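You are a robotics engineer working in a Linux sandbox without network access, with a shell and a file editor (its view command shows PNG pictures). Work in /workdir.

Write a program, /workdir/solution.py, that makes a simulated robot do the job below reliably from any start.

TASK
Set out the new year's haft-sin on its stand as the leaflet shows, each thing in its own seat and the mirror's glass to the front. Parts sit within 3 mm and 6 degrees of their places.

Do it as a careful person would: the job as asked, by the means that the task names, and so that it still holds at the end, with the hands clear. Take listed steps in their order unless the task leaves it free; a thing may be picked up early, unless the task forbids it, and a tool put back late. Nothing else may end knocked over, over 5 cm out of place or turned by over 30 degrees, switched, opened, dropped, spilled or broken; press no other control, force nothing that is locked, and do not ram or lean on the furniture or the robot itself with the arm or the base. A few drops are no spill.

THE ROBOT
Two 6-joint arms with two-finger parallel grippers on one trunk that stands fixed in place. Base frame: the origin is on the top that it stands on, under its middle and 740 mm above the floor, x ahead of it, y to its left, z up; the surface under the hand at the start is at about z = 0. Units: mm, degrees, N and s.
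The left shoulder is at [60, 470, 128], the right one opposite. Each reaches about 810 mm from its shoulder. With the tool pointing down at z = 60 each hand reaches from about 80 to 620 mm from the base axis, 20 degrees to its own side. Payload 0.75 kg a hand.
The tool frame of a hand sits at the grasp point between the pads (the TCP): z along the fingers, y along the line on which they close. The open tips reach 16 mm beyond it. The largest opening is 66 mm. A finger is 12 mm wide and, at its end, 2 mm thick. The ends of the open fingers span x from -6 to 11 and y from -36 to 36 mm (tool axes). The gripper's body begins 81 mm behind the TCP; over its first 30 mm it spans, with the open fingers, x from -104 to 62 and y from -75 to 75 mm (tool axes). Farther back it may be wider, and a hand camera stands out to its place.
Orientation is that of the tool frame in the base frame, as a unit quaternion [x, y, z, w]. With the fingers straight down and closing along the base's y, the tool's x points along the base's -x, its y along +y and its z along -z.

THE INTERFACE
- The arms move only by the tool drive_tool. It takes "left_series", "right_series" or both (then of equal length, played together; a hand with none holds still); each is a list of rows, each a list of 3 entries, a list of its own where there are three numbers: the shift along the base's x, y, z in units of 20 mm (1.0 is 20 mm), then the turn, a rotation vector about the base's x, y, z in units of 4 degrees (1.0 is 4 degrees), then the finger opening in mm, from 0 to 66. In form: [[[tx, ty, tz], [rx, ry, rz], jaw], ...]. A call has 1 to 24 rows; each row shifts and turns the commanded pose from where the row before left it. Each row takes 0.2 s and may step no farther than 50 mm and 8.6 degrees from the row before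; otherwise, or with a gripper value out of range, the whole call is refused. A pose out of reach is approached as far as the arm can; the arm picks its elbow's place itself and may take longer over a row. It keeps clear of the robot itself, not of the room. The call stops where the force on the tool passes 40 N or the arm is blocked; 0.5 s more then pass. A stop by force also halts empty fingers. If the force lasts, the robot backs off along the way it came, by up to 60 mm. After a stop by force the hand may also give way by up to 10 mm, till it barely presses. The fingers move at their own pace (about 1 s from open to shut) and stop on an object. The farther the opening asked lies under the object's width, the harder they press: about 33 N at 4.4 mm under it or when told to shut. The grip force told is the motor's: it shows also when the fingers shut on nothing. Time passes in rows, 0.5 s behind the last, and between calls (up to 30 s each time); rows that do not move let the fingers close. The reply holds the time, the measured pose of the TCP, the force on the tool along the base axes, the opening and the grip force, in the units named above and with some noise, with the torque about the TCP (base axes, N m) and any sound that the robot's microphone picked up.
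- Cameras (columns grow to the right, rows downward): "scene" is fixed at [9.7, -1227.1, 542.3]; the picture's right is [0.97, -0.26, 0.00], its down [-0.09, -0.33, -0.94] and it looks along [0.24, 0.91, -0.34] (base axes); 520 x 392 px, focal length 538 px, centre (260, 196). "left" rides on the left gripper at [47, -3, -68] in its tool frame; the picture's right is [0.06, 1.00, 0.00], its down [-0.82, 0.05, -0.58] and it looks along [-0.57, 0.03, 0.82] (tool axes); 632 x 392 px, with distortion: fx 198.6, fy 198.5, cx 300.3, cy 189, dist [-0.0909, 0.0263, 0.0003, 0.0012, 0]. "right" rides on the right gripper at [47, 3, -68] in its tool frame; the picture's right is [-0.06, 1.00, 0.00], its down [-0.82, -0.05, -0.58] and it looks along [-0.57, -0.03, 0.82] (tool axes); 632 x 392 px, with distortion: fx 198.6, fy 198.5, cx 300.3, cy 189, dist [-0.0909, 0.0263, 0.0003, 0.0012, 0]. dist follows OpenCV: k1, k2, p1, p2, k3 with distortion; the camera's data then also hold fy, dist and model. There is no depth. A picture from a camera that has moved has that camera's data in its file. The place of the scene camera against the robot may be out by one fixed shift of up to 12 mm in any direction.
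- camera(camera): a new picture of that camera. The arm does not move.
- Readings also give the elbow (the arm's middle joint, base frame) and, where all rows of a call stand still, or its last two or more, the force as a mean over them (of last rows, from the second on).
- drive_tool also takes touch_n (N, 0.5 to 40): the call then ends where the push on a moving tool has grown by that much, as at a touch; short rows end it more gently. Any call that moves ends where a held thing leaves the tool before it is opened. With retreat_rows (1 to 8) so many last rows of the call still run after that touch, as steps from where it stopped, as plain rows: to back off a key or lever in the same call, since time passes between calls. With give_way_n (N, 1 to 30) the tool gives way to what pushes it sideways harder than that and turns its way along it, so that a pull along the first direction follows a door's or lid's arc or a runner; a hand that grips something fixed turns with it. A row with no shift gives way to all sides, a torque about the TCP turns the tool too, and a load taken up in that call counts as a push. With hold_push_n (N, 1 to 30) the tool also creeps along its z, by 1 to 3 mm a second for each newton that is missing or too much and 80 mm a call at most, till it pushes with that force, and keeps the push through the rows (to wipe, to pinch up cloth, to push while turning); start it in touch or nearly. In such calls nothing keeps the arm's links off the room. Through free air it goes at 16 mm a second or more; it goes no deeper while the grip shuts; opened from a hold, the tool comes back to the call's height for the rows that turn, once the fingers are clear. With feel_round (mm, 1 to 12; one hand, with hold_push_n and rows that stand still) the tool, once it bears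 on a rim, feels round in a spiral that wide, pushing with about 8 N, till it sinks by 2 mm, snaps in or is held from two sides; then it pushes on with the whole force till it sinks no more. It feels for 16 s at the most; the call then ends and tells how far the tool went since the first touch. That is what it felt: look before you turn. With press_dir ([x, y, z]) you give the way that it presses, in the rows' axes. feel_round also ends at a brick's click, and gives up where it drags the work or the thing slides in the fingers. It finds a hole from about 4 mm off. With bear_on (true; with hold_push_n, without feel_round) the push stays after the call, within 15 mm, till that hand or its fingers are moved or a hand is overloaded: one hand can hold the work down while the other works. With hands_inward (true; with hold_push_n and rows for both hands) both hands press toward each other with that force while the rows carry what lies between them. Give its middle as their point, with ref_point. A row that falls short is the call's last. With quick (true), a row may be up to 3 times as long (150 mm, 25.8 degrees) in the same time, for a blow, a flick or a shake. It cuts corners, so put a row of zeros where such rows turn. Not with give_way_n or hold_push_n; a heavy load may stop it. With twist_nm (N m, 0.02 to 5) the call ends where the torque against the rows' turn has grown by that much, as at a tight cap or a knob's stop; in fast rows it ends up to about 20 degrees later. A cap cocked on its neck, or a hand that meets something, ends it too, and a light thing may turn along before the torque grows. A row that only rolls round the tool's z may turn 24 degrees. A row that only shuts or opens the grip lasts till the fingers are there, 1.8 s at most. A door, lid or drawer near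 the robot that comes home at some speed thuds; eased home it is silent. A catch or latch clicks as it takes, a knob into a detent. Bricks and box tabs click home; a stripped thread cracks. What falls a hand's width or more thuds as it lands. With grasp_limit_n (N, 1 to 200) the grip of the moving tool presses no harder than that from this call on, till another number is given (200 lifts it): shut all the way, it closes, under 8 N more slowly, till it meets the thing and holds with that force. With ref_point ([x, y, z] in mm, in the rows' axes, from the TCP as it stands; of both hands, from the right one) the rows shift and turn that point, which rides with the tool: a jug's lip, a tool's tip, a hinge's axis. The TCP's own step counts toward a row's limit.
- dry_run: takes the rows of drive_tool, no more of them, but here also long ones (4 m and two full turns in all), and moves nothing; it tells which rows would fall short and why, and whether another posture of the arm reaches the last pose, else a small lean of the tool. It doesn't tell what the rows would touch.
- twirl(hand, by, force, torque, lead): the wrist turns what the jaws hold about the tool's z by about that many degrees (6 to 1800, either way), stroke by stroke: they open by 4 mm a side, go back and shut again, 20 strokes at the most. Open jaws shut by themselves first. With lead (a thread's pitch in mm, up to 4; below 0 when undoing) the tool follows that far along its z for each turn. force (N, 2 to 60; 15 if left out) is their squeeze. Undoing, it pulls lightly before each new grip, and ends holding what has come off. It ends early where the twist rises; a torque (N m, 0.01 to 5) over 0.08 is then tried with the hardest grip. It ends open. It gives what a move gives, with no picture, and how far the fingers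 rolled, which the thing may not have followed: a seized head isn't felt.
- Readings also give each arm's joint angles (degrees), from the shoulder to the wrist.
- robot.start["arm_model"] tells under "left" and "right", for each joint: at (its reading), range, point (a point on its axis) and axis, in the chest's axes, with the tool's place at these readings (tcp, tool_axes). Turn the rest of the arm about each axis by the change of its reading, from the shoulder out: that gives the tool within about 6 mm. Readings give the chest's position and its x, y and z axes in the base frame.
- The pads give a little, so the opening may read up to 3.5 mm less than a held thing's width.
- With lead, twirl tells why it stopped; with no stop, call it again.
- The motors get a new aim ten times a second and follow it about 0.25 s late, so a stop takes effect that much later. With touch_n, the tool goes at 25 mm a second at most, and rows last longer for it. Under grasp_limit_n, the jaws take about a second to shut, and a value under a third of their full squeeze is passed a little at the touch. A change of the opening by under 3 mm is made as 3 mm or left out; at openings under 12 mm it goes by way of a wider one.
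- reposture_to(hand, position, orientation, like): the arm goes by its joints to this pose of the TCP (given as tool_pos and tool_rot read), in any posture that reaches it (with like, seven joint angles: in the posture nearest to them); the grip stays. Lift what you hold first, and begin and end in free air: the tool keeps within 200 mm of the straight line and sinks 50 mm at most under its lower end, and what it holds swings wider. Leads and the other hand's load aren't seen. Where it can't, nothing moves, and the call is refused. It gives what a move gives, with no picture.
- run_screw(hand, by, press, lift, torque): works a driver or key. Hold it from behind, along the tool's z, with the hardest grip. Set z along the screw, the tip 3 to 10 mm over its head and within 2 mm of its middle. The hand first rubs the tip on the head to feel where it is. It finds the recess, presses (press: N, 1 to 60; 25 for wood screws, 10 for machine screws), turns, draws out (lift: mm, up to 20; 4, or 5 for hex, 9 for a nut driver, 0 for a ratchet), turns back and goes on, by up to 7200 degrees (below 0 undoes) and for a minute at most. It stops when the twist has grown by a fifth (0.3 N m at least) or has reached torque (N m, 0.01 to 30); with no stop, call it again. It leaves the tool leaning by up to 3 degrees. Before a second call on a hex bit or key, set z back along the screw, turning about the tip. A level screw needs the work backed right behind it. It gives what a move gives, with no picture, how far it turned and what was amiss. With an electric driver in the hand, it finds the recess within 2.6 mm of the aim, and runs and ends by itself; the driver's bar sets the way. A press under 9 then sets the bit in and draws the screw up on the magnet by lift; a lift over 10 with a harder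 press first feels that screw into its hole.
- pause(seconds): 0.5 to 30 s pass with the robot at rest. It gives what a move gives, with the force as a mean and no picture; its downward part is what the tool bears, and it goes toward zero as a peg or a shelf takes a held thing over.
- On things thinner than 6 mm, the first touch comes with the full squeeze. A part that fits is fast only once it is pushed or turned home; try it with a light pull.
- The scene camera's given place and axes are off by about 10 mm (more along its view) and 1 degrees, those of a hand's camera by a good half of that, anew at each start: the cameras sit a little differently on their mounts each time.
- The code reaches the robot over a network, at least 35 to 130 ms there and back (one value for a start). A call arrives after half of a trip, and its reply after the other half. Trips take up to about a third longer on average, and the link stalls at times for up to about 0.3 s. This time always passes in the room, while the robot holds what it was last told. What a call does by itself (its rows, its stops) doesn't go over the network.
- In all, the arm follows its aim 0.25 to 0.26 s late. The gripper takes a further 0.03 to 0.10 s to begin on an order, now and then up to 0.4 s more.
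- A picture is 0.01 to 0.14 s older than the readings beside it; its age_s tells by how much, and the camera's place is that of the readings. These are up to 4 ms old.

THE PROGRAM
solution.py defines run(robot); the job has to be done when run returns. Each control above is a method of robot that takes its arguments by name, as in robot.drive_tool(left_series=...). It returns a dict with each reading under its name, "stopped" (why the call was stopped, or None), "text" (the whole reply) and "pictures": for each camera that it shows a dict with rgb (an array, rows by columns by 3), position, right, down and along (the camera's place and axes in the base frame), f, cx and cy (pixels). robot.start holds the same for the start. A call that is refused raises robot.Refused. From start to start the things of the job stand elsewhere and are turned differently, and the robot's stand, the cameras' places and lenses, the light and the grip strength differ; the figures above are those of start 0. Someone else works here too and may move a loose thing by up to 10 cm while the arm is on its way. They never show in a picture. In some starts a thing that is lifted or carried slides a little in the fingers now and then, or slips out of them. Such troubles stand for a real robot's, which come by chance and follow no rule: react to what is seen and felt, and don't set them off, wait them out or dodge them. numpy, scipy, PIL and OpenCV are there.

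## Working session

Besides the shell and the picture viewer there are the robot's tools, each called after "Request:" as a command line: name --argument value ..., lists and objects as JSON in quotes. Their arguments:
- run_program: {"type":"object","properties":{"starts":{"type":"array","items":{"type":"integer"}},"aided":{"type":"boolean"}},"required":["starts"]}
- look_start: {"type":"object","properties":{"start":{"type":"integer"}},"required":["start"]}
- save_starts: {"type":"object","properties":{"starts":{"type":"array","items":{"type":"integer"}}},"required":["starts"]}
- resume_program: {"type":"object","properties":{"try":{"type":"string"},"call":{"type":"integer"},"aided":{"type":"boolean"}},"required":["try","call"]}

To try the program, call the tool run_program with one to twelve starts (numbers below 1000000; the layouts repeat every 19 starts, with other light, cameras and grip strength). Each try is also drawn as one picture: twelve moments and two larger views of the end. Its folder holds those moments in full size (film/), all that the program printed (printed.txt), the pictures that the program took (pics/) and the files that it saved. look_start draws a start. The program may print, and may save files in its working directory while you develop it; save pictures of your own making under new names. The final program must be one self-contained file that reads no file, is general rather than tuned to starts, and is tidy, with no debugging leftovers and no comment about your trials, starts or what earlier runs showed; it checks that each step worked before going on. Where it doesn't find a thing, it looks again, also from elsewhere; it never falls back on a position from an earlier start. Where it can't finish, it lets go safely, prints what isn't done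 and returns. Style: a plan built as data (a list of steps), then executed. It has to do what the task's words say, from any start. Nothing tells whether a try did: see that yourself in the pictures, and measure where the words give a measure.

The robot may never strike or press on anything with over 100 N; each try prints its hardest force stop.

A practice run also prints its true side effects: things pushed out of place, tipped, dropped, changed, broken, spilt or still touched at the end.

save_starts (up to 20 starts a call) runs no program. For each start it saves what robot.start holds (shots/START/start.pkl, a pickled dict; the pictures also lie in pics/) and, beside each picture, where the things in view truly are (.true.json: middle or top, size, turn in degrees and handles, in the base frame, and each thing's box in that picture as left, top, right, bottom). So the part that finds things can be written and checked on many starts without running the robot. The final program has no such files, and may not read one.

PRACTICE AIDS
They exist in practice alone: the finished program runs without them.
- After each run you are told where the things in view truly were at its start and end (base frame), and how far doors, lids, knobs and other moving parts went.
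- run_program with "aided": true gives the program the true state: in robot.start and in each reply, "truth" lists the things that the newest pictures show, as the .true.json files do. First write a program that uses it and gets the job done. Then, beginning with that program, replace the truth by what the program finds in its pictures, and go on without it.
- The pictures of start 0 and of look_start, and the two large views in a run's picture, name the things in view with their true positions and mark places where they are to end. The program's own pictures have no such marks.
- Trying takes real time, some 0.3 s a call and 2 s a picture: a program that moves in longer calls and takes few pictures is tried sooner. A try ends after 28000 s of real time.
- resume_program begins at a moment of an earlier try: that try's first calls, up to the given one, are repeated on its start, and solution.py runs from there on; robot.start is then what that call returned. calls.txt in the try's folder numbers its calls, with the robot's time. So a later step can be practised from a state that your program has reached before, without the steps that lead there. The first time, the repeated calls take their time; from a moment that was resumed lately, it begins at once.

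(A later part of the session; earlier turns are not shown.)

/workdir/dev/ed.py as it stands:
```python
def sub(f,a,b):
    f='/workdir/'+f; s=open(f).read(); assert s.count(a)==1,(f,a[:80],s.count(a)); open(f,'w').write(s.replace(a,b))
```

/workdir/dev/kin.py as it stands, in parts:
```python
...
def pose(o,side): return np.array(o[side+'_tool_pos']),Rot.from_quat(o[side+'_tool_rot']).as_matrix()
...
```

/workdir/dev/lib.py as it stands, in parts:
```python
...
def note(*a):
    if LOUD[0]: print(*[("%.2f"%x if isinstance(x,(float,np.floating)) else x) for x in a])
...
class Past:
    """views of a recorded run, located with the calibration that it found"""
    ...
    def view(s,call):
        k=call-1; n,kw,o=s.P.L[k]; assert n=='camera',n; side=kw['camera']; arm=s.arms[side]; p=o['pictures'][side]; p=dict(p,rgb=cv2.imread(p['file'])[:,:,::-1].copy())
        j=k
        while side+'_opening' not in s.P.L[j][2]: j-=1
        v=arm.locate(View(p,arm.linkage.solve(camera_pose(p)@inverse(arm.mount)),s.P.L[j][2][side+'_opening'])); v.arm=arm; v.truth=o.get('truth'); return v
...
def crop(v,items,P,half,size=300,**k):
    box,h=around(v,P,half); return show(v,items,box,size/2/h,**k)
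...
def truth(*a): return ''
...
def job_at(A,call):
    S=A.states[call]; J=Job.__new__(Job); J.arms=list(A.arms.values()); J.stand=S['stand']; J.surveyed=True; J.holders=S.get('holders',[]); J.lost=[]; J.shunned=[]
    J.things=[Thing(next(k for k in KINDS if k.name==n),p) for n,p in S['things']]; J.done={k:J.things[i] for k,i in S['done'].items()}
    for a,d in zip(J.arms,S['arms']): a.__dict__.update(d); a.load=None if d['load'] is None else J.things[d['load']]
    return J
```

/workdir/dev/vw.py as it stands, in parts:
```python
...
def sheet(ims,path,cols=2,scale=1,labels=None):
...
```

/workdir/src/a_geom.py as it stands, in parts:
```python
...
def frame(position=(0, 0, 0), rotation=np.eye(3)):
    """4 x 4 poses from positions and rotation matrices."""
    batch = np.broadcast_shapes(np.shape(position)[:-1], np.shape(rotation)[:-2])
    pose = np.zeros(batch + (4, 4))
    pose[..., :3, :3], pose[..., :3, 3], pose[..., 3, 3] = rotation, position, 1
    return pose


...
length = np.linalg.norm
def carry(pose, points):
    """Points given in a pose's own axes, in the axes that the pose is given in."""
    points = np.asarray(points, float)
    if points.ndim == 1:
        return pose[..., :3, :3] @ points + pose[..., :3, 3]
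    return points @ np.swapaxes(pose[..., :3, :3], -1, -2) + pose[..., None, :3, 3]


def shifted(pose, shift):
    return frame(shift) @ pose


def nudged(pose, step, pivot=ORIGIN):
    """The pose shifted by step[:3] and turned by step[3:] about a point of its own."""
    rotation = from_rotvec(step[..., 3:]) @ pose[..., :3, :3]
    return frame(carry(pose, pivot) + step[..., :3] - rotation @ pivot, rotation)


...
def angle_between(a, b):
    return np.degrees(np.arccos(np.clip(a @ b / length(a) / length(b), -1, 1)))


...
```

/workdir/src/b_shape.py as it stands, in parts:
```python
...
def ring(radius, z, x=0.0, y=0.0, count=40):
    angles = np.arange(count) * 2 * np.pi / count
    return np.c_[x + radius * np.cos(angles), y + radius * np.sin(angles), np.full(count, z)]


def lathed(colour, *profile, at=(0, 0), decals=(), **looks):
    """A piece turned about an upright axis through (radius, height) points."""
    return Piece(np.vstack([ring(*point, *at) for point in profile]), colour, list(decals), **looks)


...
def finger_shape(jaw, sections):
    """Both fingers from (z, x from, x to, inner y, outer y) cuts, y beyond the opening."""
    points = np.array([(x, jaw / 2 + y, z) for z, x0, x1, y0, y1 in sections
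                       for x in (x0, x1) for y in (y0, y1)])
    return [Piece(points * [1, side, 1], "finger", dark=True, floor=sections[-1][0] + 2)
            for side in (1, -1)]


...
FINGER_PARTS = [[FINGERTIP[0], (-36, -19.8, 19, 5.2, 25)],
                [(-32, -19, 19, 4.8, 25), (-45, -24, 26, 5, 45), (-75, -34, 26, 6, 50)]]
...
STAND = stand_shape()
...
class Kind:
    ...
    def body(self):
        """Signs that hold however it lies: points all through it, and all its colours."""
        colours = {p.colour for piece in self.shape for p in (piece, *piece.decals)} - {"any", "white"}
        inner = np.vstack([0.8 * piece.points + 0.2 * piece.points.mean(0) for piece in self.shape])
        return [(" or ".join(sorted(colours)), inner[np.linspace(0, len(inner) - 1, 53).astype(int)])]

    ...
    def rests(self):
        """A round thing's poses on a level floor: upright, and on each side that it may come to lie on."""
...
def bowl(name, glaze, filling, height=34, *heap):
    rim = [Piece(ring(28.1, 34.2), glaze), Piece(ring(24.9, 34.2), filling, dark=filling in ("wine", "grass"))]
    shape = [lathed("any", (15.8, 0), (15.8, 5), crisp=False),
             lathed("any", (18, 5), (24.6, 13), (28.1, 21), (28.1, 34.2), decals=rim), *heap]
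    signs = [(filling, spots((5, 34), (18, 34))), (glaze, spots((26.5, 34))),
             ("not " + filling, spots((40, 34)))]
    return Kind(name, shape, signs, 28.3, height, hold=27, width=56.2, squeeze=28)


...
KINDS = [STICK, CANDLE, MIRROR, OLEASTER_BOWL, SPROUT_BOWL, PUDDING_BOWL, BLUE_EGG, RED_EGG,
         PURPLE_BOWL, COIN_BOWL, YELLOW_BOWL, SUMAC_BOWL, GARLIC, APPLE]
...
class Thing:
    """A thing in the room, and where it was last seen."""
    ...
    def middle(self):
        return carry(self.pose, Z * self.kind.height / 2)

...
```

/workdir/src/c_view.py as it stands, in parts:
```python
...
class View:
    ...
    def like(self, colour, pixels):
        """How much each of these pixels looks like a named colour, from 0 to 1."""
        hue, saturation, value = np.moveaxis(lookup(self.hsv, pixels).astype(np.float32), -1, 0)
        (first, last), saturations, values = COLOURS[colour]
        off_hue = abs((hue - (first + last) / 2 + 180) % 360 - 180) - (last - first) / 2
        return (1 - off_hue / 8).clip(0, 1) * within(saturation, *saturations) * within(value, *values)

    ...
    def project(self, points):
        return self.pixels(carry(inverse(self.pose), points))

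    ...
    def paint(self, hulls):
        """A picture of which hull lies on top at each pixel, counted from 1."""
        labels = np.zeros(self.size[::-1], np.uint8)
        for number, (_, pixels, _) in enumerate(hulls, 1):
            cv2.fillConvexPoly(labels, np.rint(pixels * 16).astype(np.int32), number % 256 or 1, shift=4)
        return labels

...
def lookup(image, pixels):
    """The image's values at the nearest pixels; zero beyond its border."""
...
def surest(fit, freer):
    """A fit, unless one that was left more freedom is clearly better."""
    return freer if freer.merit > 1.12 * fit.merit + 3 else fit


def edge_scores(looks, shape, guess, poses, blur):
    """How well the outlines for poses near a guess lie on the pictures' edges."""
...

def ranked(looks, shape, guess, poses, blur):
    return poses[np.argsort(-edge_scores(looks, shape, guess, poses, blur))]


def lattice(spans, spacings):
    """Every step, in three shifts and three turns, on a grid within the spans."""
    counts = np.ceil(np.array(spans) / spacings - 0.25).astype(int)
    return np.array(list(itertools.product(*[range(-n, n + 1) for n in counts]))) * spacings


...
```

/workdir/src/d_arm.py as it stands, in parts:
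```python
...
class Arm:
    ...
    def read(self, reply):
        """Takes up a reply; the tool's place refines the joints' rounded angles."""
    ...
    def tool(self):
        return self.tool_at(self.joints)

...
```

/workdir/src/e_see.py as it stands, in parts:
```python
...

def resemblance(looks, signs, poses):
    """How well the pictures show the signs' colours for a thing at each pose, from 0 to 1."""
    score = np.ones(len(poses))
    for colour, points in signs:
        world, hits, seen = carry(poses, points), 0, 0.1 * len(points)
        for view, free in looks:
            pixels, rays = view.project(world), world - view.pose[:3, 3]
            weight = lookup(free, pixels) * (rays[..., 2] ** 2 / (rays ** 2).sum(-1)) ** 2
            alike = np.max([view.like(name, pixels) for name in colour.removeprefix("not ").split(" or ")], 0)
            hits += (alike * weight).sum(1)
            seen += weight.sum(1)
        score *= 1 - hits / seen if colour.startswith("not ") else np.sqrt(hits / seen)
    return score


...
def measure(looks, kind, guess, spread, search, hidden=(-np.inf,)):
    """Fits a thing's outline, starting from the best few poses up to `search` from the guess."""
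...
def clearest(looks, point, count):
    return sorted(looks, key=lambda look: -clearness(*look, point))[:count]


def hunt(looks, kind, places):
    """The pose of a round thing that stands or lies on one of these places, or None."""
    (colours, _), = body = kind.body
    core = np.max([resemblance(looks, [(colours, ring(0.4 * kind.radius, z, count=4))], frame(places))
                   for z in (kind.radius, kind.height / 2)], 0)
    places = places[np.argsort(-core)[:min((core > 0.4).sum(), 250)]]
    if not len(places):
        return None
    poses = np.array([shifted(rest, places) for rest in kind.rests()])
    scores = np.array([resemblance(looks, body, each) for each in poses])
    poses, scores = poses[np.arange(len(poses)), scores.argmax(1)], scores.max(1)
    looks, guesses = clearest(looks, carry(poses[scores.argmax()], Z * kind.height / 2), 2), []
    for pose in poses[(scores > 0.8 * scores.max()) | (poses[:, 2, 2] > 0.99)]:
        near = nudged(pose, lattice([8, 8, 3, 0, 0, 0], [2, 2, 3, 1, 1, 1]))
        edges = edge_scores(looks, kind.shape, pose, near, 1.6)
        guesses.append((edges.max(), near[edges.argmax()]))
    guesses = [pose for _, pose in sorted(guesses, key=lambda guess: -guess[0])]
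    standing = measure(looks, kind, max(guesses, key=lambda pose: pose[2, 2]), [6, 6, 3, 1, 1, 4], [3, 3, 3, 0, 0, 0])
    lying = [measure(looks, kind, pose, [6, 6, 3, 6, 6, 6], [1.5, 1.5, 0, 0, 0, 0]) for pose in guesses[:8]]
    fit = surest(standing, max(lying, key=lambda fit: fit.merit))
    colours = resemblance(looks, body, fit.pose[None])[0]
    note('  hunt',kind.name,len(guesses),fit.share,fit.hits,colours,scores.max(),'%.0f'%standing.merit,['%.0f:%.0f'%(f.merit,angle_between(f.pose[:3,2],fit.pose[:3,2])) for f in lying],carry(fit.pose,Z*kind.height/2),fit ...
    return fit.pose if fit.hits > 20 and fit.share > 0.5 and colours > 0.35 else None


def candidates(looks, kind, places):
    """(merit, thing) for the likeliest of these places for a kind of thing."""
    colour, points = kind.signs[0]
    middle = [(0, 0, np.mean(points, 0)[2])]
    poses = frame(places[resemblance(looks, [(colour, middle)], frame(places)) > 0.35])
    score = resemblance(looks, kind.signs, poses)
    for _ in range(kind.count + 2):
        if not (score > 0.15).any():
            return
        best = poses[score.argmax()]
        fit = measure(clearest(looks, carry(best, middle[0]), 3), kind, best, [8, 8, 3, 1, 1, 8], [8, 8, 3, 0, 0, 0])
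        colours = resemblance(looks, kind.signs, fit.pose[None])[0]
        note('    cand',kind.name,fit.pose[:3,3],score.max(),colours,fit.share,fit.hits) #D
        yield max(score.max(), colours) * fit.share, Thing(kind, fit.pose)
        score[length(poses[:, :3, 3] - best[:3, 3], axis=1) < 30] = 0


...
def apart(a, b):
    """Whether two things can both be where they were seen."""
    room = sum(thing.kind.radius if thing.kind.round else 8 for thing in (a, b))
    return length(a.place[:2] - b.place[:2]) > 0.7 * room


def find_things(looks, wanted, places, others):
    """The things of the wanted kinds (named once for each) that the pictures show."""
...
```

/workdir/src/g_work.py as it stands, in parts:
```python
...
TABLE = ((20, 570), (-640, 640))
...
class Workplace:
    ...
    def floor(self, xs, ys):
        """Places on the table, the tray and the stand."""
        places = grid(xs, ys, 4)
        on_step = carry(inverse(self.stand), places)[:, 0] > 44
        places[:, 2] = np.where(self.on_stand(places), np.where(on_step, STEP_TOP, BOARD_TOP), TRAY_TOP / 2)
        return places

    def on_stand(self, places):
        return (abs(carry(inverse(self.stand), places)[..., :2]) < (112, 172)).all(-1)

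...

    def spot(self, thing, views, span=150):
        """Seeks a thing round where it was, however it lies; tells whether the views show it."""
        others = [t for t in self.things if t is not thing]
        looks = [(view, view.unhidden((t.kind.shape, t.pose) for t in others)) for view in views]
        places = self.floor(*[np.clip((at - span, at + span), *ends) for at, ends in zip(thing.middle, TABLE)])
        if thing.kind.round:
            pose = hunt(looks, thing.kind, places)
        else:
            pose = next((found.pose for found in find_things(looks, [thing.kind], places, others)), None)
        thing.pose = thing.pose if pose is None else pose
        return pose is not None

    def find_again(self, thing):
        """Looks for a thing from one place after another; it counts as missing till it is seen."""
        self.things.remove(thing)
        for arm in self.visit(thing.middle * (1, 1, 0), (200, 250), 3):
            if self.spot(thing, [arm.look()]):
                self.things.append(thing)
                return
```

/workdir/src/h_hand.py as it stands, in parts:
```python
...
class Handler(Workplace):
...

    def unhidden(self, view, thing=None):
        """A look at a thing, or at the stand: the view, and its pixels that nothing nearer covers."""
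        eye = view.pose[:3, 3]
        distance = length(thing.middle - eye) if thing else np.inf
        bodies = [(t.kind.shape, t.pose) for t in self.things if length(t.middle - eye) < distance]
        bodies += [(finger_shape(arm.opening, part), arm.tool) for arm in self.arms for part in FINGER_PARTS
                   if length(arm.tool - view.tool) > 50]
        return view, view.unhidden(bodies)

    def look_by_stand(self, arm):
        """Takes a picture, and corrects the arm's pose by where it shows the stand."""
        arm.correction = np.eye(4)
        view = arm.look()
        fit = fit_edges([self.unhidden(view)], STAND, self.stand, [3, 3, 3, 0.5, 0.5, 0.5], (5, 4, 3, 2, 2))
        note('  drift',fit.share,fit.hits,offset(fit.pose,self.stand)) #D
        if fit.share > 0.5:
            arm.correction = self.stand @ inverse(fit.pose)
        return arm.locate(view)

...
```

```bash
cd /workdir; cat dev/ed.py; python - <<'E'
import sys; sys.path.insert(0,'dev')
from ed import sub
sub('src/b_shape.py','''    shape = [lathed("any", (15.8, 0), (15.8, 5), crisp=False),
             lathed("any", (18, 5), (24.6, 13), (28.1, 21), (28.1, 34.2), decals=rim), *heap]''',
'''    shape = [lathed(glaze, (15.8, 0.3), (15.8, 9.8), crisp=False),
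             lathed(glaze, (15.8, 9.8), (26.1, 17), (28.1, 22), (28.1, 34.2), decals=rim), *heap]''')
E
cat > dev/t_hunt.py <<'E'
"""t_hunt.py [pattern]: replays every hunt of some runs against the truth"""
import sys,time; sys.path.insert(0,'/workdir/dev')
import lib
from lib import *
pat=sys.argv[1] if len(sys.argv)>1 else '.'
runs=sys.argv[2:] or ['027_start2','027_start3','027_start7','027_start11']
KEY={'red egg':'red wooden','blue egg':'blue wooden','candle':'red candle'}
res=[]; ims=[]; last=[None]
lib.note=lambda *a:last.__setitem__(0,a) if a[0]=='  hunt' else None
rng=np.random.default_rng(0)
for run in runs:
    A=Past(run); seen=set()
    for l in A.txt.splitlines():
        m=re.match(r'(\d+)/\d+ +hunt (\D+) \d.*T (-?[\d.]+),(-?[\d.]+),\S+ t(\d+)',l)
        if not m or (m[1],m[2]) in seen or not re.search(pat,m[2]+'@'+m[1]): continue
        seen.add((m[1],m[2])); c=int(m[1]); kind=next(k for k in KINDS if k.name==m[2]); T=np.array([float(m[3]),float(m[4])]); tilt=int(m[5])
        J=job_at(A,c); v=A.view(c)
        if v.tool[2,3]>240: continue
        J.things=[t for t in J.things if not(t.kind is kind and t not in J.done.values() and (kind.count==1 or length(t.middle[:2]-T)<40))]
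        th=Thing(kind,frame((*(T+rng.uniform(-50,50,2)),0))); t0=time.time(); last[0]=None; ok=J.spot(th,[v],150); dt=time.time()-t0
        err=length(th.middle[:2]-T); ax=th.pose[:3,2]; ti=angle_between(ax,Z)
        verdict='none' if not ok else 'good' if err<14 and abs(ti-tilt)<14 else 'WRONG'
        res.append(verdict); a=last[0]
        print(run[4:],c,kind.name,verdict,'%.1fs'%dt,'err %.0f tilt %.0f/%d head %.0f'%(err,ti,tilt,np.degrees(np.arctan2(ax[1],ax[0]))),*[('%.2f'%x if isinstance(x,(float,np.floating)) else x) for x in (a[2:6] if a else [])],flush=True)
        if verdict!='good' or len(sys.argv)>1: ims.append(crop(v,[(kind.shape,th.pose)]*ok,(*T,20),60,size=220))
import collections; print(collections.Counter(res)); sheet(ims[:42],'v/a.png',7)
E
python dev/t_hunt.py
```

```text
def sub(f,a,b):
    f='/workdir/'+f; s=open(f).read(); assert s.count(a)==1,(f,a[:80],s.count(a)); open(f,'w').write(s.replace(a,b))
start2 83 candle none 0.2s err 27 tilt 0/0 head 0 17 0.61 14 0.62
start2 156 candlestick good 0.5s err 5 tilt 87/89 head -79 47 0.84 70 0.92
start2 158 candlestick good 0.6s err 3 tilt 89/89 head -79 52 0.61 124 0.92
start2 160 candlestick good 0.5s err 3 tilt 88/89 head -79 53 0.64 141 0.92
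start2 220 candle good 0.2s err 3 tilt 88/90 head 146 29 0.89 50 0.66
start2 237 candle good 0.2s err 4 tilt 88/90 head 90 21 0.75 41 0.80
start2 301 oleaster bowl good 0.6s err 5 tilt 55/55 head -146 74 0.91 207 0.86
start2 303 oleaster bowl good 0.6s err 6 tilt 55/55 head -146 74 0.89 169 0.85
start2 313 oleaster bowl good 0.5s err 2 tilt 62/55 head -178 74 0.54 73 0.76
start2 315 oleaster bowl none 0.5s err 21 tilt 0/55 head 0 74 0.44 53 0.52
start2 318 oleaster bowl good 0.5s err 7 tilt 55/55 head -10 74 0.72 94 0.60
start2 321 oleaster bowl good 0.6s err 6 tilt 57/55 head -9 74 0.61 107 0.88
start2 323 oleaster bowl good 0.6s err 6 tilt 55/55 head -10 74 0.69 143 0.90
start2 371 yellow bowl good 0.6s err 2 tilt 2/0 head 24 74 0.69 158 0.74
start2 535 yellow bowl good 0.5s err 2 tilt 0/0 head 151 74 1.00 190 0.90
start3 83 coin bowl good 0.5s err 1 tilt 0/0 head -161 74 0.90 149 0.78
start3 142 candlestick good 0.4s err 2 tilt 89/89 head -164 39 0.79 136 0.93
start3 145 candlestick good 0.5s err 0 tilt 88/89 head -163 57 0.65 129 0.92
start3 147 candlestick good 0.5s err 1 tilt 88/89 head -163 55 0.66 158 0.90
start3 243 candle good 0.2s err 2 tilt 90/90 head -120 22 0.79 45 0.69
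start3 292 oleaster bowl good 0.6s err 7 tilt 54/55 head 30 74 0.79 46 0.85
start3 294 oleaster bowl none 0.8s err 19 tilt 0/55 head 0 74 0.27 88 0.79
start3 297 oleaster bowl good 0.6s err 7 tilt 57/55 head 33 74 0.80 59 0.72
start3 300 oleaster bowl good 0.7s err 0 tilt 57/55 head 29 74 0.58 117 0.90
start3 303 oleaster bowl none 0.6s err 53 tilt 0/55 head 0 74 0.45 106 0.80
start3 305 oleaster bowl good 0.7s err 1 tilt 57/55 head 30 74 0.75 92 0.91
start3 307 oleaster bowl good 0.7s err 1 tilt 56/55 head 29 74 0.84 76 0.92
start3 309 oleaster bowl none 0.7s err 39 tilt 0/55 head 0 74 0.28 65 0.81
start3 312 oleaster bowl WRONG 0.7s err 9 tilt 86/55 head -102 74 0.57 90 0.64
start3 317 oleaster bowl none 0.6s err 52 tilt 0/55 head 0 74 0.41 98 0.81
start3 319 oleaster bowl none 0.7s err 32 tilt 0/55 head 0 74 0.43 130 0.86
start3 321 oleaster bowl none 0.6s err 42 tilt 0/55 head 0 74 0.42 90 0.86
start3 399 oleaster bowl none 0.6s err 26 tilt 0/55 head 0 74 0.43 75 0.59
start3 401 oleaster bowl none 0.7s err 53 tilt 0/55 head 0 74 0.41 116 0.69
start3 407 oleaster bowl none 0.7s err 42 tilt 0/55 head 0 74 0.33 63 0.87
start3 409 oleaster bowl none 0.8s err 45 tilt 0/55 head 0 74 0.27 81 0.87
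start3 413 oleaster bowl good 0.7s err 1 tilt 55/55 head 30 74 0.90 200 0.77
start3 416 oleaster bowl good 0.7s err 1 tilt 56/55 head 30 74 0.64 121 0.91
start3 418 oleaster bowl good 0.7s err 0 tilt 54/55 head 30 74 0.71 161 0.91
start3 501 oleaster bowl good 0.6s err 1 tilt 55/55 head 28 74 0.59 119 0.92
start3 503 oleaster bowl good 0.7s err 0 tilt 54/55 head 30 74 0.74 170 0.90
start7 96 candlestick good 0.4s err 4 tilt 88/89 head 110 40 0.76 101 0.88
start7 98 candlestick good 0.6s err 4 tilt 89/89 head 109 74 0.84 151 0.75
start7 190 candle good 0.3s err 4 tilt 90/90 head -168 43 0.97 59 0.86
start7 192 candle good 0.2s err 3 tilt 89/90 head -167 17 0.89 66 0.74
start7 345 pudding bowl none 0.6s err 63 tilt 0/55 head 0 74 0.42 74 0.85
start7 347 pudding bowl none 0.6s err 61 tilt 0/55 head 0 74 0.37 118 0.64
start7 349 pudding bowl none 0.5s err 66 tilt 0/55 head 0 74 0.41 52 0.55
start7 441 blue egg good 1.1s err 5 tilt 106/104 head 151 145 0.69 112 0.87
start7 444 blue egg good 1.1s err 3 tilt 106/104 head 151 145 0.77 117 0.83
start7 509 red egg none 1.0s err 27 tilt 0/72 head 0 145 0.46 66 0.83
start7 511 red egg good 0.9s err 11 tilt 82/72 head -163 143 0.76 57 0.54
start7 514 red egg none 1.0s err 24 tilt 0/72 head 0 145 0.40 59 0.86
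start7 655 sumac bowl none 0.2s err 43 tilt 0/55 head 0 11 0.33 41 0.11
start7 657 sumac bowl none 0.4s err 51 tilt 0/55 head 0 74 0.40 68 0.51
start7 660 sumac bowl none 0.5s err 49 tilt 0/55 head 0 73 0.63 102 0.00
start7 665 sumac bowl good 0.5s err 5 tilt 60/55 head 92 74 0.66 130 0.78
start7 670 sumac bowl none 0.5s err 26 tilt 0/55 head 0 74 0.44 86 0.54
start7 672 sumac bowl none 0.5s err 61 tilt 0/55 head 0 73 0.38 93 0.54
start11 83 blue egg none 1.0s err 55 tilt 0/81 head 0 145 0.44 84 0.75
start11 85 blue egg good 1.0s err 9 tilt 81/81 head -71 145 0.83 110 0.81
start11 87 blue egg good 1.1s err 7 tilt 84/81 head -71 145 0.56 105 0.88
start11 143 candlestick good 0.4s err 6 tilt 91/89 head -64 71 0.64 77 0.92
start11 145 candlestick good 0.4s err 12 tilt 88/89 head -66 53 0.96 55 0.70
start11 147 candlestick good 0.5s err 6 tilt 88/89 head -66 52 0.67 122 0.94
start11 149 candlestick good 0.6s err 6 tilt 87/89 head -67 57 0.54 124 0.94
start11 210 candle good 0.2s err 3 tilt 89/90 head 156 38 0.90 54 0.83
start11 214 candle WRONG 0.2s err 5 tilt 111/90 head 159 20 0.55 57 0.86
start11 374 pudding bowl none 0.5s err 34 tilt 0/0 head 0 74 0.39 54 0.92
start11 376 pudding bowl none 0.6s err 48 tilt 0/0 head 0 74 0.44 118 0.82
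start11 378 pudding bowl none 0.7s err 11 tilt 0/0 head 0 74 0.39 116 0.80
start11 380 pudding bowl none 0.5s err 50 tilt 0/0 head 0 74 0.43 66 0.89
start11 382 pudding bowl none 0.5s err 42 tilt 0/0 head 0 74 0.37 62 0.66
start11 384 pudding bowl none 0.5s err 56 tilt 0/0 head 0 74 0.41 71 0.68
start11 388 pudding bowl none 0.6s err 34 tilt 0/0 head 0 74 0.24 48 0.78
start11 390 pudding bowl none 0.6s err 51 tilt 0/0 head 0 74 0.33 102 0.77
start11 392 pudding bowl none 0.6s err 45 tilt 0/0 head 0 74 0.33 105 0.82
start11 443 pudding bowl none 0.6s err 30 tilt 0/0 head 0 74 0.37 128 0.84
start11 445 pudding bowl none 0.6s err 58 tilt 0/0 head 0 74 0.42 121 0.78
start11 447 pudding bowl good 0.5s err 5 tilt 1/0 head -100 74 0.78 110 0.62
start11 473 blue egg good 1.3s err 4 tilt 91/92 head 3 145 0.72 184 0.84
start11 476 blue egg good 1.0s err 5 tilt 91/92 head 5 145 0.93 158 0.84
start11 490 blue egg good 0.8s err 6 tilt 92/93 head -41 145 0.96 69 0.79
start11 495 blue egg good 0.9s err 4 tilt 93/93 head -41 145 0.92 144 0.87
start11 560 red egg good 0.9s err 7 tilt 107/107 head -16 145 0.91 124 0.87
start11 562 red egg good 1.0s err 5 tilt 108/107 head -16 145 0.88 147 0.86
start11 579 red egg good 1.0s err 5 tilt 110/107 head -14 145 0.66 105 0.86
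start11 647 purple bowl good 0.5s err 5 tilt 0/0 head -98 74 1.00 259 0.89
start11 721 yellow bowl good 0.5s err 5 tilt 0/0 head 112 74 0.94 244 0.89
Counter({'good': 53, 'none': 34, 'WRONG': 2})
```

```bash
cd /workdir; python - <<'E'
import sys; sys.path.insert(0,'dev')
from ed import sub
s=open('src/e_see.py').read()
a=s.index('def hunt('); b=s.index('def candidates(')
s=s[:a]+'''def likely_places(looks, kind, places, count=3):
    """Some places, well apart, where the pictures show a thing's colours."""
    (colours, _), = kind.body
    cores = [ring(0.4 * kind.radius, z, count=4) for z in (kind.radius, kind.height / 2)]
    score = sum(resemblance(looks, [(colours, core)], frame(places)) for core in cores)
    for _ in range(count):
        if score.max(initial=0) > 0.5:
            best = places[score.argmax()]
            score[length(places - best, axis=1) < 45] = 0
            yield best


def hunt(looks, kind, place):
    """How well the pictures show a round thing standing or lying near a place, and its best fit there."""
    shape, pivot, guesses = kind.shape, Z * kind.height / 2, []
    reach = kind.height / 3 + 12
    for rest in shifted(np.array(kind.rests()), place):
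        near = nudged(rest, lattice([reach, reach, 0, 0, 0, 0], 4))
        areas = area_scores(looks, shape, rest, near, pivot)
        near = nudged(near[areas.argmax()], lattice([5, 5, 3, 0, 0, 0], [1.7, 1.7, 3, 1, 1, 1]))
        edges = edge_scores(looks, shape, near[len(near) // 2], near, 1.6)
        guesses.append((edges.max() + AREA_WEIGHT * areas.max(), near[edges.argmax()]))
    guesses = [pose for _, pose in sorted(guesses, key=lambda guess: -guess[0])]
    fits = [measure(looks, kind, max(guesses, key=lambda pose: pose[2, 2]), [6, 6, 3, 1, 1, 4], [3, 3, 3, 0, 0, 0])]
    fits += [measure(looks, kind, pose, [6, 6, 3, 4, 4, 6], [1.5, 1.5, 0, 0, 0, 0]) for pose in guesses[:8]]
    for fit in fits:
        fit.merit += AREA_WEIGHT * area_scores(looks, shape, fit.pose, fit.pose[None], pivot)[0]
    return surest(fits[0], max(fits, key=lambda fit: fit.merit))


'''+s[b:]
s=s.replace('''def resemblance(''','''AREA_WEIGHT = 0.5  # of a patch of the right colour, against a bit of outline


def resemblance(''',1).replace('''[::5])]


AREA''','''[::5])]
AREA''')
open('src/e_see.py','w').write(s)
sub('src/c_view.py','''def ranked(''','''def area_scores(looks, shape, guess, poses, pivot):
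    """How many patches have the right colour, less those that don't, for a shape shifted from a guess."""
    scores = np.zeros(len(poses))
    for view, free in looks:
        hulls = list(view.hulls(shape, guess))
        labels = view.paint(hulls)[::3, ::3]
        shifts = view.project(carry(poses, pivot)) - view.project(carry(guess, pivot))
        for number, (piece, _, _) in enumerate(hulls, 1):
            if piece.colour not in ("any", "white"):
                pixels = 3 * np.argwhere(labels == number)[:, ::-1] + shifts[:, None]
                scores += ((view.like(piece.colour, pixels) - 0.4) * lookup(free, pixels)).sum(1)
    return scores


def ranked(''')
sub('src/b_shape.py','''- {"any", "white"}''','''- {"any", "white", "brown"}''')
sub('src/b_shape.py','''points all through it, and all its colours.''','''points all through it, and its telling colours.''')
s=open('src/h_hand.py').read()
a=s.index('    def unhidden('); b=s.index('    def look_by_stand(')
s=s[:a]+s[b:]; open('src/h_hand.py','w').write(s)
s=open('src/g_work.py').read()
a=s.index('    def spot('); b=s.index('    def find_again(')
s=s[:a]+'''    def unhidden(self, view, thing=None, pose=None):
        """A look at a thing (at another pose, maybe) or at the stand: the view, and its uncovered pixels."""
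        eye, bodies, distance = view.pose[:3, 3], [], np.inf
        if thing:
            middle = carry(thing.pose if pose is None else pose, Z * thing.kind.height / 2)
            distance = length(middle - eye)
            if not self.on_stand(middle) and self.on_stand(np.linspace(eye, middle)).any():
                bodies.append((STAND, self.stand))
        bodies += [(t.kind.shape, t.pose) for t in self.things if t is not thing and length(t.middle - eye) < distance]
        bodies += [(finger_shape(arm.opening, part), arm.tool) for arm in self.arms for part in FINGER_PARTS
                   if length(arm.tool - view.tool) > 50]
        return view, view.unhidden(bodies)

    def spot(self, thing, views, span=150):
        """Seeks a thing round where it was, however it lies; tells whether the views show it."""
        kind, others = thing.kind, [t for t in self.things if t is not thing]
        looks = [(view, view.unhidden((t.kind.shape, t.pose) for t in others)) for view in views]
        places = self.floor(*[np.clip((at - span, at + span), *ends) for at, ends in zip(thing.middle, TABLE)])
        found = [] if kind.round else [(0, t.pose) for t in find_things(looks, [kind], places, others)]
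        for place in likely_places(looks, kind, places, 3 * kind.round):
            near = [self.unhidden(view, thing, frame(place)) for view, _ in clearest(looks, place + Z * kind.radius, 2)]
            fit = hunt(near, kind, place)
            colours = resemblance(near, kind.body, fit.pose[None])[0]
            note('  hunt',kind.name,int(fit.merit),fit.share,fit.hits,colours,carry(fit.pose,Z*kind.height/2),fit.pose[:3,2],truth(kind,fit.pose)) #D
            if fit.hits > 20 and fit.share > 0.5 and colours > 0.3 and all(apart(Thing(kind, fit.pose), t) for t in others):
                found.append((fit.merit, fit.pose))
        thing.pose = max(found, key=lambda each: each[0], default=(0, thing.pose))[1]
        return bool(found)

'''+s[b:]
open('src/g_work.py','w').write(s)
sub('dev/t_hunt.py',"lib.note=lambda *a:last.__setitem__(0,a) if a[0]=='  hunt' else None","lib.note=lambda *a:last.__setitem__(0,(last[0] or [])+[a]) if a[0]=='  hunt' else None")
sub('dev/t_hunt.py',"*[('%.2f'%x if isinstance(x,(float,np.floating)) else x) for x in (a[2:6] if a else [])]","*['| %d %.2f %d %.2f d%.0f'%(*b[2:6],length(b[6][:2]-T)) for b in a or []]")
sub('dev/t_hunt.py',"if verdict!='good' or len(sys.argv)>1: ims.append(crop(v,[(kind.shape,th.pose)]*ok,","if verdict!='good' or len(sys.argv)>1: ims.append(crop(v,[(kind.shape,th.pose)]*ok,")
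E
python dev/t_hunt.py | cut -c1-170
```

```text
start2 83 candle none 1.1s err 27 tilt 0/0 head 0 | 21 0.61 14 0.62 d20 | 20 0.55 12 0.62 d26
start2 156 candlestick good 2.2s err 5 tilt 87/89 head -79 | 89 0.82 68 0.92 d5 | 89 0.82 68 0.92 d5 | 40 0.36 52 0.38 d92
start2 158 candlestick good 4.4s err 4 tilt 88/89 head -79 | 253 0.69 140 0.92 d4 | 252 0.69 138 0.92 d4 | 80 0.79 88 0.53 d101
start2 160 candlestick good 5.2s err 3 tilt 88/89 head -79 | 246 0.43 94 0.91 d2 | 278 0.65 142 0.92 d3 | 58 0.94 96 0.51 d101
start2 220 candle good 1.7s err 5 tilt 90/90 head 144 | 55 1.00 44 0.70 d3 | 56 1.00 44 0.70 d5 | 0 0.69 11 0.00 d134
start2 237 candle good 1.6s err 3 tilt 89/90 head 86 | 33 1.00 26 0.82 d3 | 28 0.39 29 0.60 d21 | 56 1.00 42 0.78 d70
start2 301 oleaster bowl good 2.2s err 5 tilt 55/55 head -146 | 214 0.90 205 0.45 d5 | 214 0.90 205 0.45 d5 | 214 0.91 207 0.45 d5
start2 303 oleaster bowl good 2.0s err 6 tilt 55/55 head -146 | 156 0.89 168 0.61 d6 | 156 0.86 165 0.62 d6 | 144 0.75 142 0.65 d6
start2 313 oleaster bowl good 0.6s err 5 tilt 55/55 head -10 | 63 0.67 59 0.85 d5
start2 315 oleaster bowl good 0.9s err 4 tilt 56/55 head -8 | 52 0.89 41 0.57 d3 | 53 0.87 41 0.56 d4
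start2 318 oleaster bowl good 1.8s err 7 tilt 55/55 head -10 | 90 0.70 92 0.50 d7 | 93 0.72 96 0.50 d7 | 90 0.69 93 0.49 d7
start2 321 oleaster bowl good 1.5s err 5 tilt 56/55 head -8 | 149 0.66 115 0.74 d5 | 121 0.50 89 0.76 d5
start2 323 oleaster bowl good 1.6s err 6 tilt 56/55 head -8 | 179 0.62 127 0.74 d6 | 173 0.61 126 0.74 d6
start2 371 yellow bowl good 2.1s err 2 tilt 2/0 head 13 | 189 0.69 159 0.73 d2 | 189 0.70 162 0.74 d2 | 188 0.71 162 0.74 d2
start2 535 yellow bowl good 1.8s err 2 tilt 0/0 head 148 | 212 1.00 188 0.90 d2 | 212 1.00 188 0.90 d2 | 212 1.00 188 0.90 d2
start3 83 coin bowl good 2.0s err 1 tilt 0/0 head -172 | 174 0.89 148 0.78 d1 | 140 0.68 107 0.80 d7 | 173 0.89 148 0.78 d1
start3 142 candlestick good 2.1s err 3 tilt 91/89 head -163 | 194 0.67 115 0.93 d3 | 194 0.67 115 0.93 d3
start3 145 candlestick good 3.7s err 0 tilt 88/89 head -163 | 241 0.66 129 0.92 d0 | 240 0.64 127 0.92 d0 | 36 0.46 27 0.28 d180
start3 147 candlestick good 4.4s err 1 tilt 88/89 head -163 | 290 0.46 110 0.90 d1 | 335 0.68 161 0.90 d1 | 30 0.45 38 0.20 d193
start3 243 candle good 2.0s err 2 tilt 89/90 head -120 | 62 1.00 41 0.79 d2 | -14 0.35 21 0.35 d100 | 62 1.00 41 0.79 d2
start3 292 oleaster bowl good 1.2s err 6 tilt 54/55 head 29 | 101 0.81 47 0.85 d6 | 99 0.78 45 0.85 d7
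start3 294 oleaster bowl good 1.7s err 12 tilt 54/55 head 30 | 66 0.87 41 0.65 d12 | 66 0.81 39 0.65 d11 | 65 0.36 81 0.00 d77
start3 297 oleaster bowl good 1.2s err 7 tilt 57/55 head 33 | 92 0.79 71 0.72 d7 | 80 0.79 52 0.72 d7
start3 300 oleaster bowl good 2.3s err 1 tilt 55/55 head 30 | 198 0.59 120 0.80 d1 | 198 0.60 124 0.79 d1 | 186 0.62 125 0.78 d0
start3 303 oleaster bowl good 2.7s err 0 tilt 56/55 head 29 | 185 0.56 105 0.87 d0 | 136 0.47 88 0.84 d5 | 184 0.57 106 0.87 d0
start3 305 oleaster bowl good 3.4s err 1 tilt 56/55 head 30 | 254 0.83 104 0.93 d0 | 258 0.83 104 0.91 d1 | 178 0.41 41 0.83 d12
start3 307 oleaster bowl good 1.7s err 1 tilt 56/55 head 29 | 156 0.79 73 0.92 d1 | 156 0.79 73 0.92 d1
start3 309 oleaster bowl good 1.9s err 9 tilt 56/55 head 28 | 77 0.70 67 0.73 d3 | 86 0.82 67 0.73 d9 | 109 0.33 84 0.00 d77
start3 312 oleaster bowl good 1.2s err 9 tilt 54/55 head 29 | 84 0.66 69 0.67 d9 | 83 0.65 71 0.68 d7
start3 317 oleaster bowl good 1.9s err 9 tilt 54/55 head 31 | 97 0.82 87 0.63 d9 | 95 0.81 81 0.63 d12 | 97 0.38 83 0.17 d68
start3 319 oleaster bowl good 1.9s err 11 tilt 54/55 head 31 | 91 0.72 68 0.74 d11 | 87 0.77 69 0.74 d12 | 97 0.46 108 0.00 d77
start3 321 oleaster bowl good 1.8s err 11 tilt 55/55 head 29 | 84 0.71 69 0.69 d11 | 84 0.71 69 0.69 d11 | 119 0.42 85 0.00 d78
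start3 399 oleaster bowl none 0.0s err 26 tilt 0/55 head 0
start3 401 oleaster bowl none 1.0s err 53 tilt 0/55 head 0 | 48 0.38 39 0.07 d22
start3 407 oleaster bowl none 1.7s err 42 tilt 0/55 head 0 | 113 0.43 68 0.70 d2 | 113 0.43 68 0.70 d2
start3 409 oleaster bowl good 1.6s err 0 tilt 54/55 head 32 | 43 0.55 31 0.52 d14 | 49 0.40 63 0.00 d78 | 43 0.57 32 0.50 d0
start3 413 oleaster bowl good 2.9s err 1 tilt 55/55 head 29 | 303 0.83 182 0.41 d1 | 267 0.62 135 0.38 d2 | 201 0.51 116 0.32 d16
start3 416 oleaster bowl good 0.8s err 1 tilt 54/55 head 30 | 192 0.64 125 0.83 d1
start3 418 oleaster bowl good 2.7s err 1 tilt 56/55 head 28 | 212 0.53 119 0.81 d1 | 117 0.31 72 0.77 d4 | 145 0.40 87 0.78 d5
start3 501 oleaster bowl good 2.3s err 0 tilt 54/55 head 30 | 196 0.62 125 0.80 d0 | 78 0.29 48 0.00 d58 | 111 0.37 72 0.77 d6
start3 503 oleaster bowl good 2.0s err 0 tilt 54/55 head 29 | 240 0.67 154 0.81 d1 | 248 0.75 175 0.81 d0
start7 96 candlestick good 1.7s err 4 tilt 88/89 head 110 | 142 0.76 100 0.88 d4 | 142 0.76 100 0.88 d4
start7 98 candlestick good 2.2s err 4 tilt 89/89 head 109 | 130 0.39 64 0.74 d10 | 245 0.85 155 0.75 d4
start7 190 candle good 1.5s err 4 tilt 90/90 head -168 | 66 0.91 49 0.59 d13 | 78 1.00 61 0.86 d4 | 78 1.00 61 0.86 d4
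start7 192 candle good 4.2s err 2 tilt 87/90 head -167 | 91 0.81 56 0.83 d0 | 12 0.16 5 0.71 d40 | 97 0.86 61 0.89 d2
start7 345 pudding bowl good 1.2s err 4 tilt 58/55 head 24 | 109 0.73 47 0.86 d4 | 76 0.43 27 0.86 d4
start7 347 pudding bowl good 1.4s err 4 tilt 58/55 head 24 | 69 0.85 44 0.63 d4 | 66 0.67 32 0.67 d14 | 69 0.83 43 0.64 d4
start7 349 pudding bowl good 1.0s err 10 tilt 56/55 head 27 | 57 0.79 38 0.58 d10 | 51 0.52 24 0.64 d21
start7 441 blue egg good 2.7s err 4 tilt 109/104 head 149 | 127 0.56 91 0.90 d4 | -1 0.43 6 0.00 d147
start7 444 blue egg good 4.2s err 4 tilt 105/104 head 151 | 161 0.92 144 0.83 d4 | 26 0.54 50 0.50 d159 | 100 0.55 84 0.75 d7
start7 509 red egg none 4.0s err 27 tilt 0/72 head 0 | 80 0.45 54 0.89 d43 | 3 0.35 74 0.67 d111 | 0 0.00 0 0.00 d149
start7 511 red egg good 3.5s err 14 tilt 86/72 head -162 | 44 0.67 51 0.47 d14 | 8 0.44 76 0.48 d119 | -1 0.41 31 0.19 d94
start7 514 red egg none 4.6s err 24 tilt 0/72 head 0 | 101 0.39 61 0.87 d2 | -19 0.15 11 0.00 d138 | -5 0.20 32 0.58 d20
start7 655 sumac bowl none 0.4s err 43 tilt 0/55 head 0 | 24 0.53 33 0.00 d17
start7 657 sumac bowl none 1.3s err 51 tilt 0/55 head 0 | 74 0.50 64 0.31 d5 | 64 0.39 60 0.30 d21 | 62 0.43 49 0.39 d26
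start7 660 sumac bowl none 1.6s err 49 tilt 0/55 head 0 | 13 0.61 35 0.00 d167 | 14 0.41 40 0.26 d168 | 17 0.28 28 0.16 d153
start7 665 sumac bowl good 1.4s err 5 tilt 55/55 head 89 | 175 0.80 128 0.77 d5 | 165 0.79 125 0.78 d5 | 98 0.31 69 0.56 d34
start7 670 sumac bowl none 0.5s err 26 tilt 0/55 head 0 | 82 0.42 65 0.32 d3
start7 672 sumac bowl none 0.6s err 61 tilt 0/55 head 0 | 89 0.43 79 0.31 d3
start11 83 blue egg none 2.5s err 55 tilt 0/81 head 0 | 137 0.35 50 0.84 d12
start11 85 blue egg good 2.5s err 8 tilt 81/81 head -71 | 130 0.82 111 0.82 d9 | 136 0.85 114 0.82 d8
start11 87 blue egg good 3.3s err 6 tilt 83/81 head -71 | 193 0.59 110 0.84 d6 | 176 0.59 111 0.88 d7
start11 143 candlestick good 2.4s err 6 tilt 91/89 head -63 | 113 0.55 69 0.91 d6 | 53 0.47 35 0.79 d111 | 119 0.61 74 0.91 d6
start11 145 candlestick good 2.1s err 11 tilt 89/89 head -65 | 87 0.95 53 0.70 d9 | 90 0.96 55 0.70 d11 | 89 0.98 56 0.70 d12
start11 147 candlestick good 3.5s err 6 tilt 87/89 head -67 | 243 0.51 93 0.94 d6 | 243 0.51 93 0.94 d6 | 66 0.40 32 0.66 d92
start11 149 candlestick good 4.0s err 6 tilt 87/89 head -66 | 306 0.55 124 0.94 d6 | 277 0.46 103 0.93 d6 | 101 0.34 76 0.57 d55
start11 210 candle good 1.5s err 3 tilt 91/90 head 155 | 71 0.92 55 0.84 d3 | 0 0.00 0 0.00 d135 | 71 0.92 55 0.84 d3
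start11 214 candle WRONG 6.3s err 16 tilt 91/90 head -24 | 123 0.72 59 0.84 d16 | 98 0.42 38 0.90 d4 | 26 0.41 17 0.73 d75
start11 374 pudding bowl none 1.3s err 34 tilt 0/0 head 0 | 174 0.96 235 0.27 d6 | 174 0.96 235 0.27 d6
start11 376 pudding bowl good 0.9s err 13 tilt 0/0 head 105 | 72 0.63 76 0.55 d13 | 70 0.68 82 0.55 d14
start11 378 pudding bowl none 1.4s err 11 tilt 0/0 head 0 | 126 0.90 98 0.26 d7 | 87 0.41 93 0.06 d160
start11 380 pudding bowl good 1.8s err 6 tilt 0/0 head -95 | 252 0.93 214 0.57 d6 | 250 0.92 213 0.57 d6 | 33 0.43 99 0.09 d130
start11 382 pudding bowl WRONG 0.8s err 16 tilt 0/0 head 49 | 42 0.69 65 0.34 d16 | 28 0.70 48 0.33 d17
start11 384 pudding bowl good 1.6s err 5 tilt 0/0 head -29 | 104 0.73 127 0.47 d5 | 62 0.41 54 0.00 d69 | 93 0.63 107 0.46 d10
start11 388 pudding bowl WRONG 1.5s err 21 tilt 0/0 head 62 | 30 0.58 41 0.46 d13 | 14 0.31 81 0.22 d168 | 32 0.70 49 0.45 d21
start11 390 pudding bowl none 1.4s err 51 tilt 0/0 head 0 | 66 0.55 101 0.30 d11 | 217 0.29 117 0.10 d75
start11 392 pudding bowl none 0.4s err 45 tilt 0/0 head 0 | 36 0.73 53 0.25 d15
start11 443 pudding bowl none 1.8s err 30 tilt 0/0 head 0 | 241 0.99 234 0.11 d5 | 244 0.99 233 0.12 d5 | 244 0.98 232 0.12 d5
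start11 445 pudding bowl good 0.9s err 6 tilt 0/0 head -169 | 77 0.60 78 0.59 d9 | 89 0.73 97 0.59 d6
start11 447 pudding bowl good 1.5s err 8 tilt 0/0 head -27 | 71 0.63 80 0.53 d8 | 40 0.41 53 0.21 d58 | 45 0.50 69 0.23 d50
start11 473 blue egg good 4.2s err 4 tilt 91/92 head 3 | 179 0.41 88 0.78 d7 | 286 0.68 173 0.84 d4
start11 476 blue egg good 2.3s err 6 tilt 91/92 head 5 | 173 0.91 156 0.85 d6 | 0 0.00 0 0.00 d116
start11 490 blue egg good 2.9s err 6 tilt 91/93 head -42 | 60 0.96 70 0.79 d6 | 20 0.27 26 0.64 d88 | -11 0.51 37 0.00 d170
start11 495 blue egg good 2.6s err 4 tilt 92/93 head -41 | 157 0.92 145 0.88 d4 | -10 0.28 28 0.32 d140
start11 560 red egg good 3.1s err 6 tilt 107/107 head -16 | 157 0.93 125 0.88 d6 | 8 0.45 14 0.12 d149 | -2 0.08 1 0.00 d121
start11 562 red egg good 4.6s err 4 tilt 109/107 head -15 | 165 0.71 117 0.83 d4 | -29 0.22 23 0.23 d133 | -48 0.20 25 0.00 d131
start11 579 red egg good 4.2s err 5 tilt 108/107 head -13 | 188 0.95 157 0.85 d5 | 0 0.00 0 0.00 d112 | -57 0.09 14 0.35 d132
start11 647 purple bowl good 1.9s err 5 tilt 0/0 head -89 | 240 0.69 167 0.87 d6 | 303 1.00 259 0.89 d5 | 302 1.00 259 0.90 d5
start11 721 yellow bowl good 1.2s err 5 tilt 0/0 head 112 | 348 0.94 244 0.89 d5 | 248 0.58 141 0.89 d7
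Counter({'good': 69, 'none': 17, 'WRONG': 3})
```

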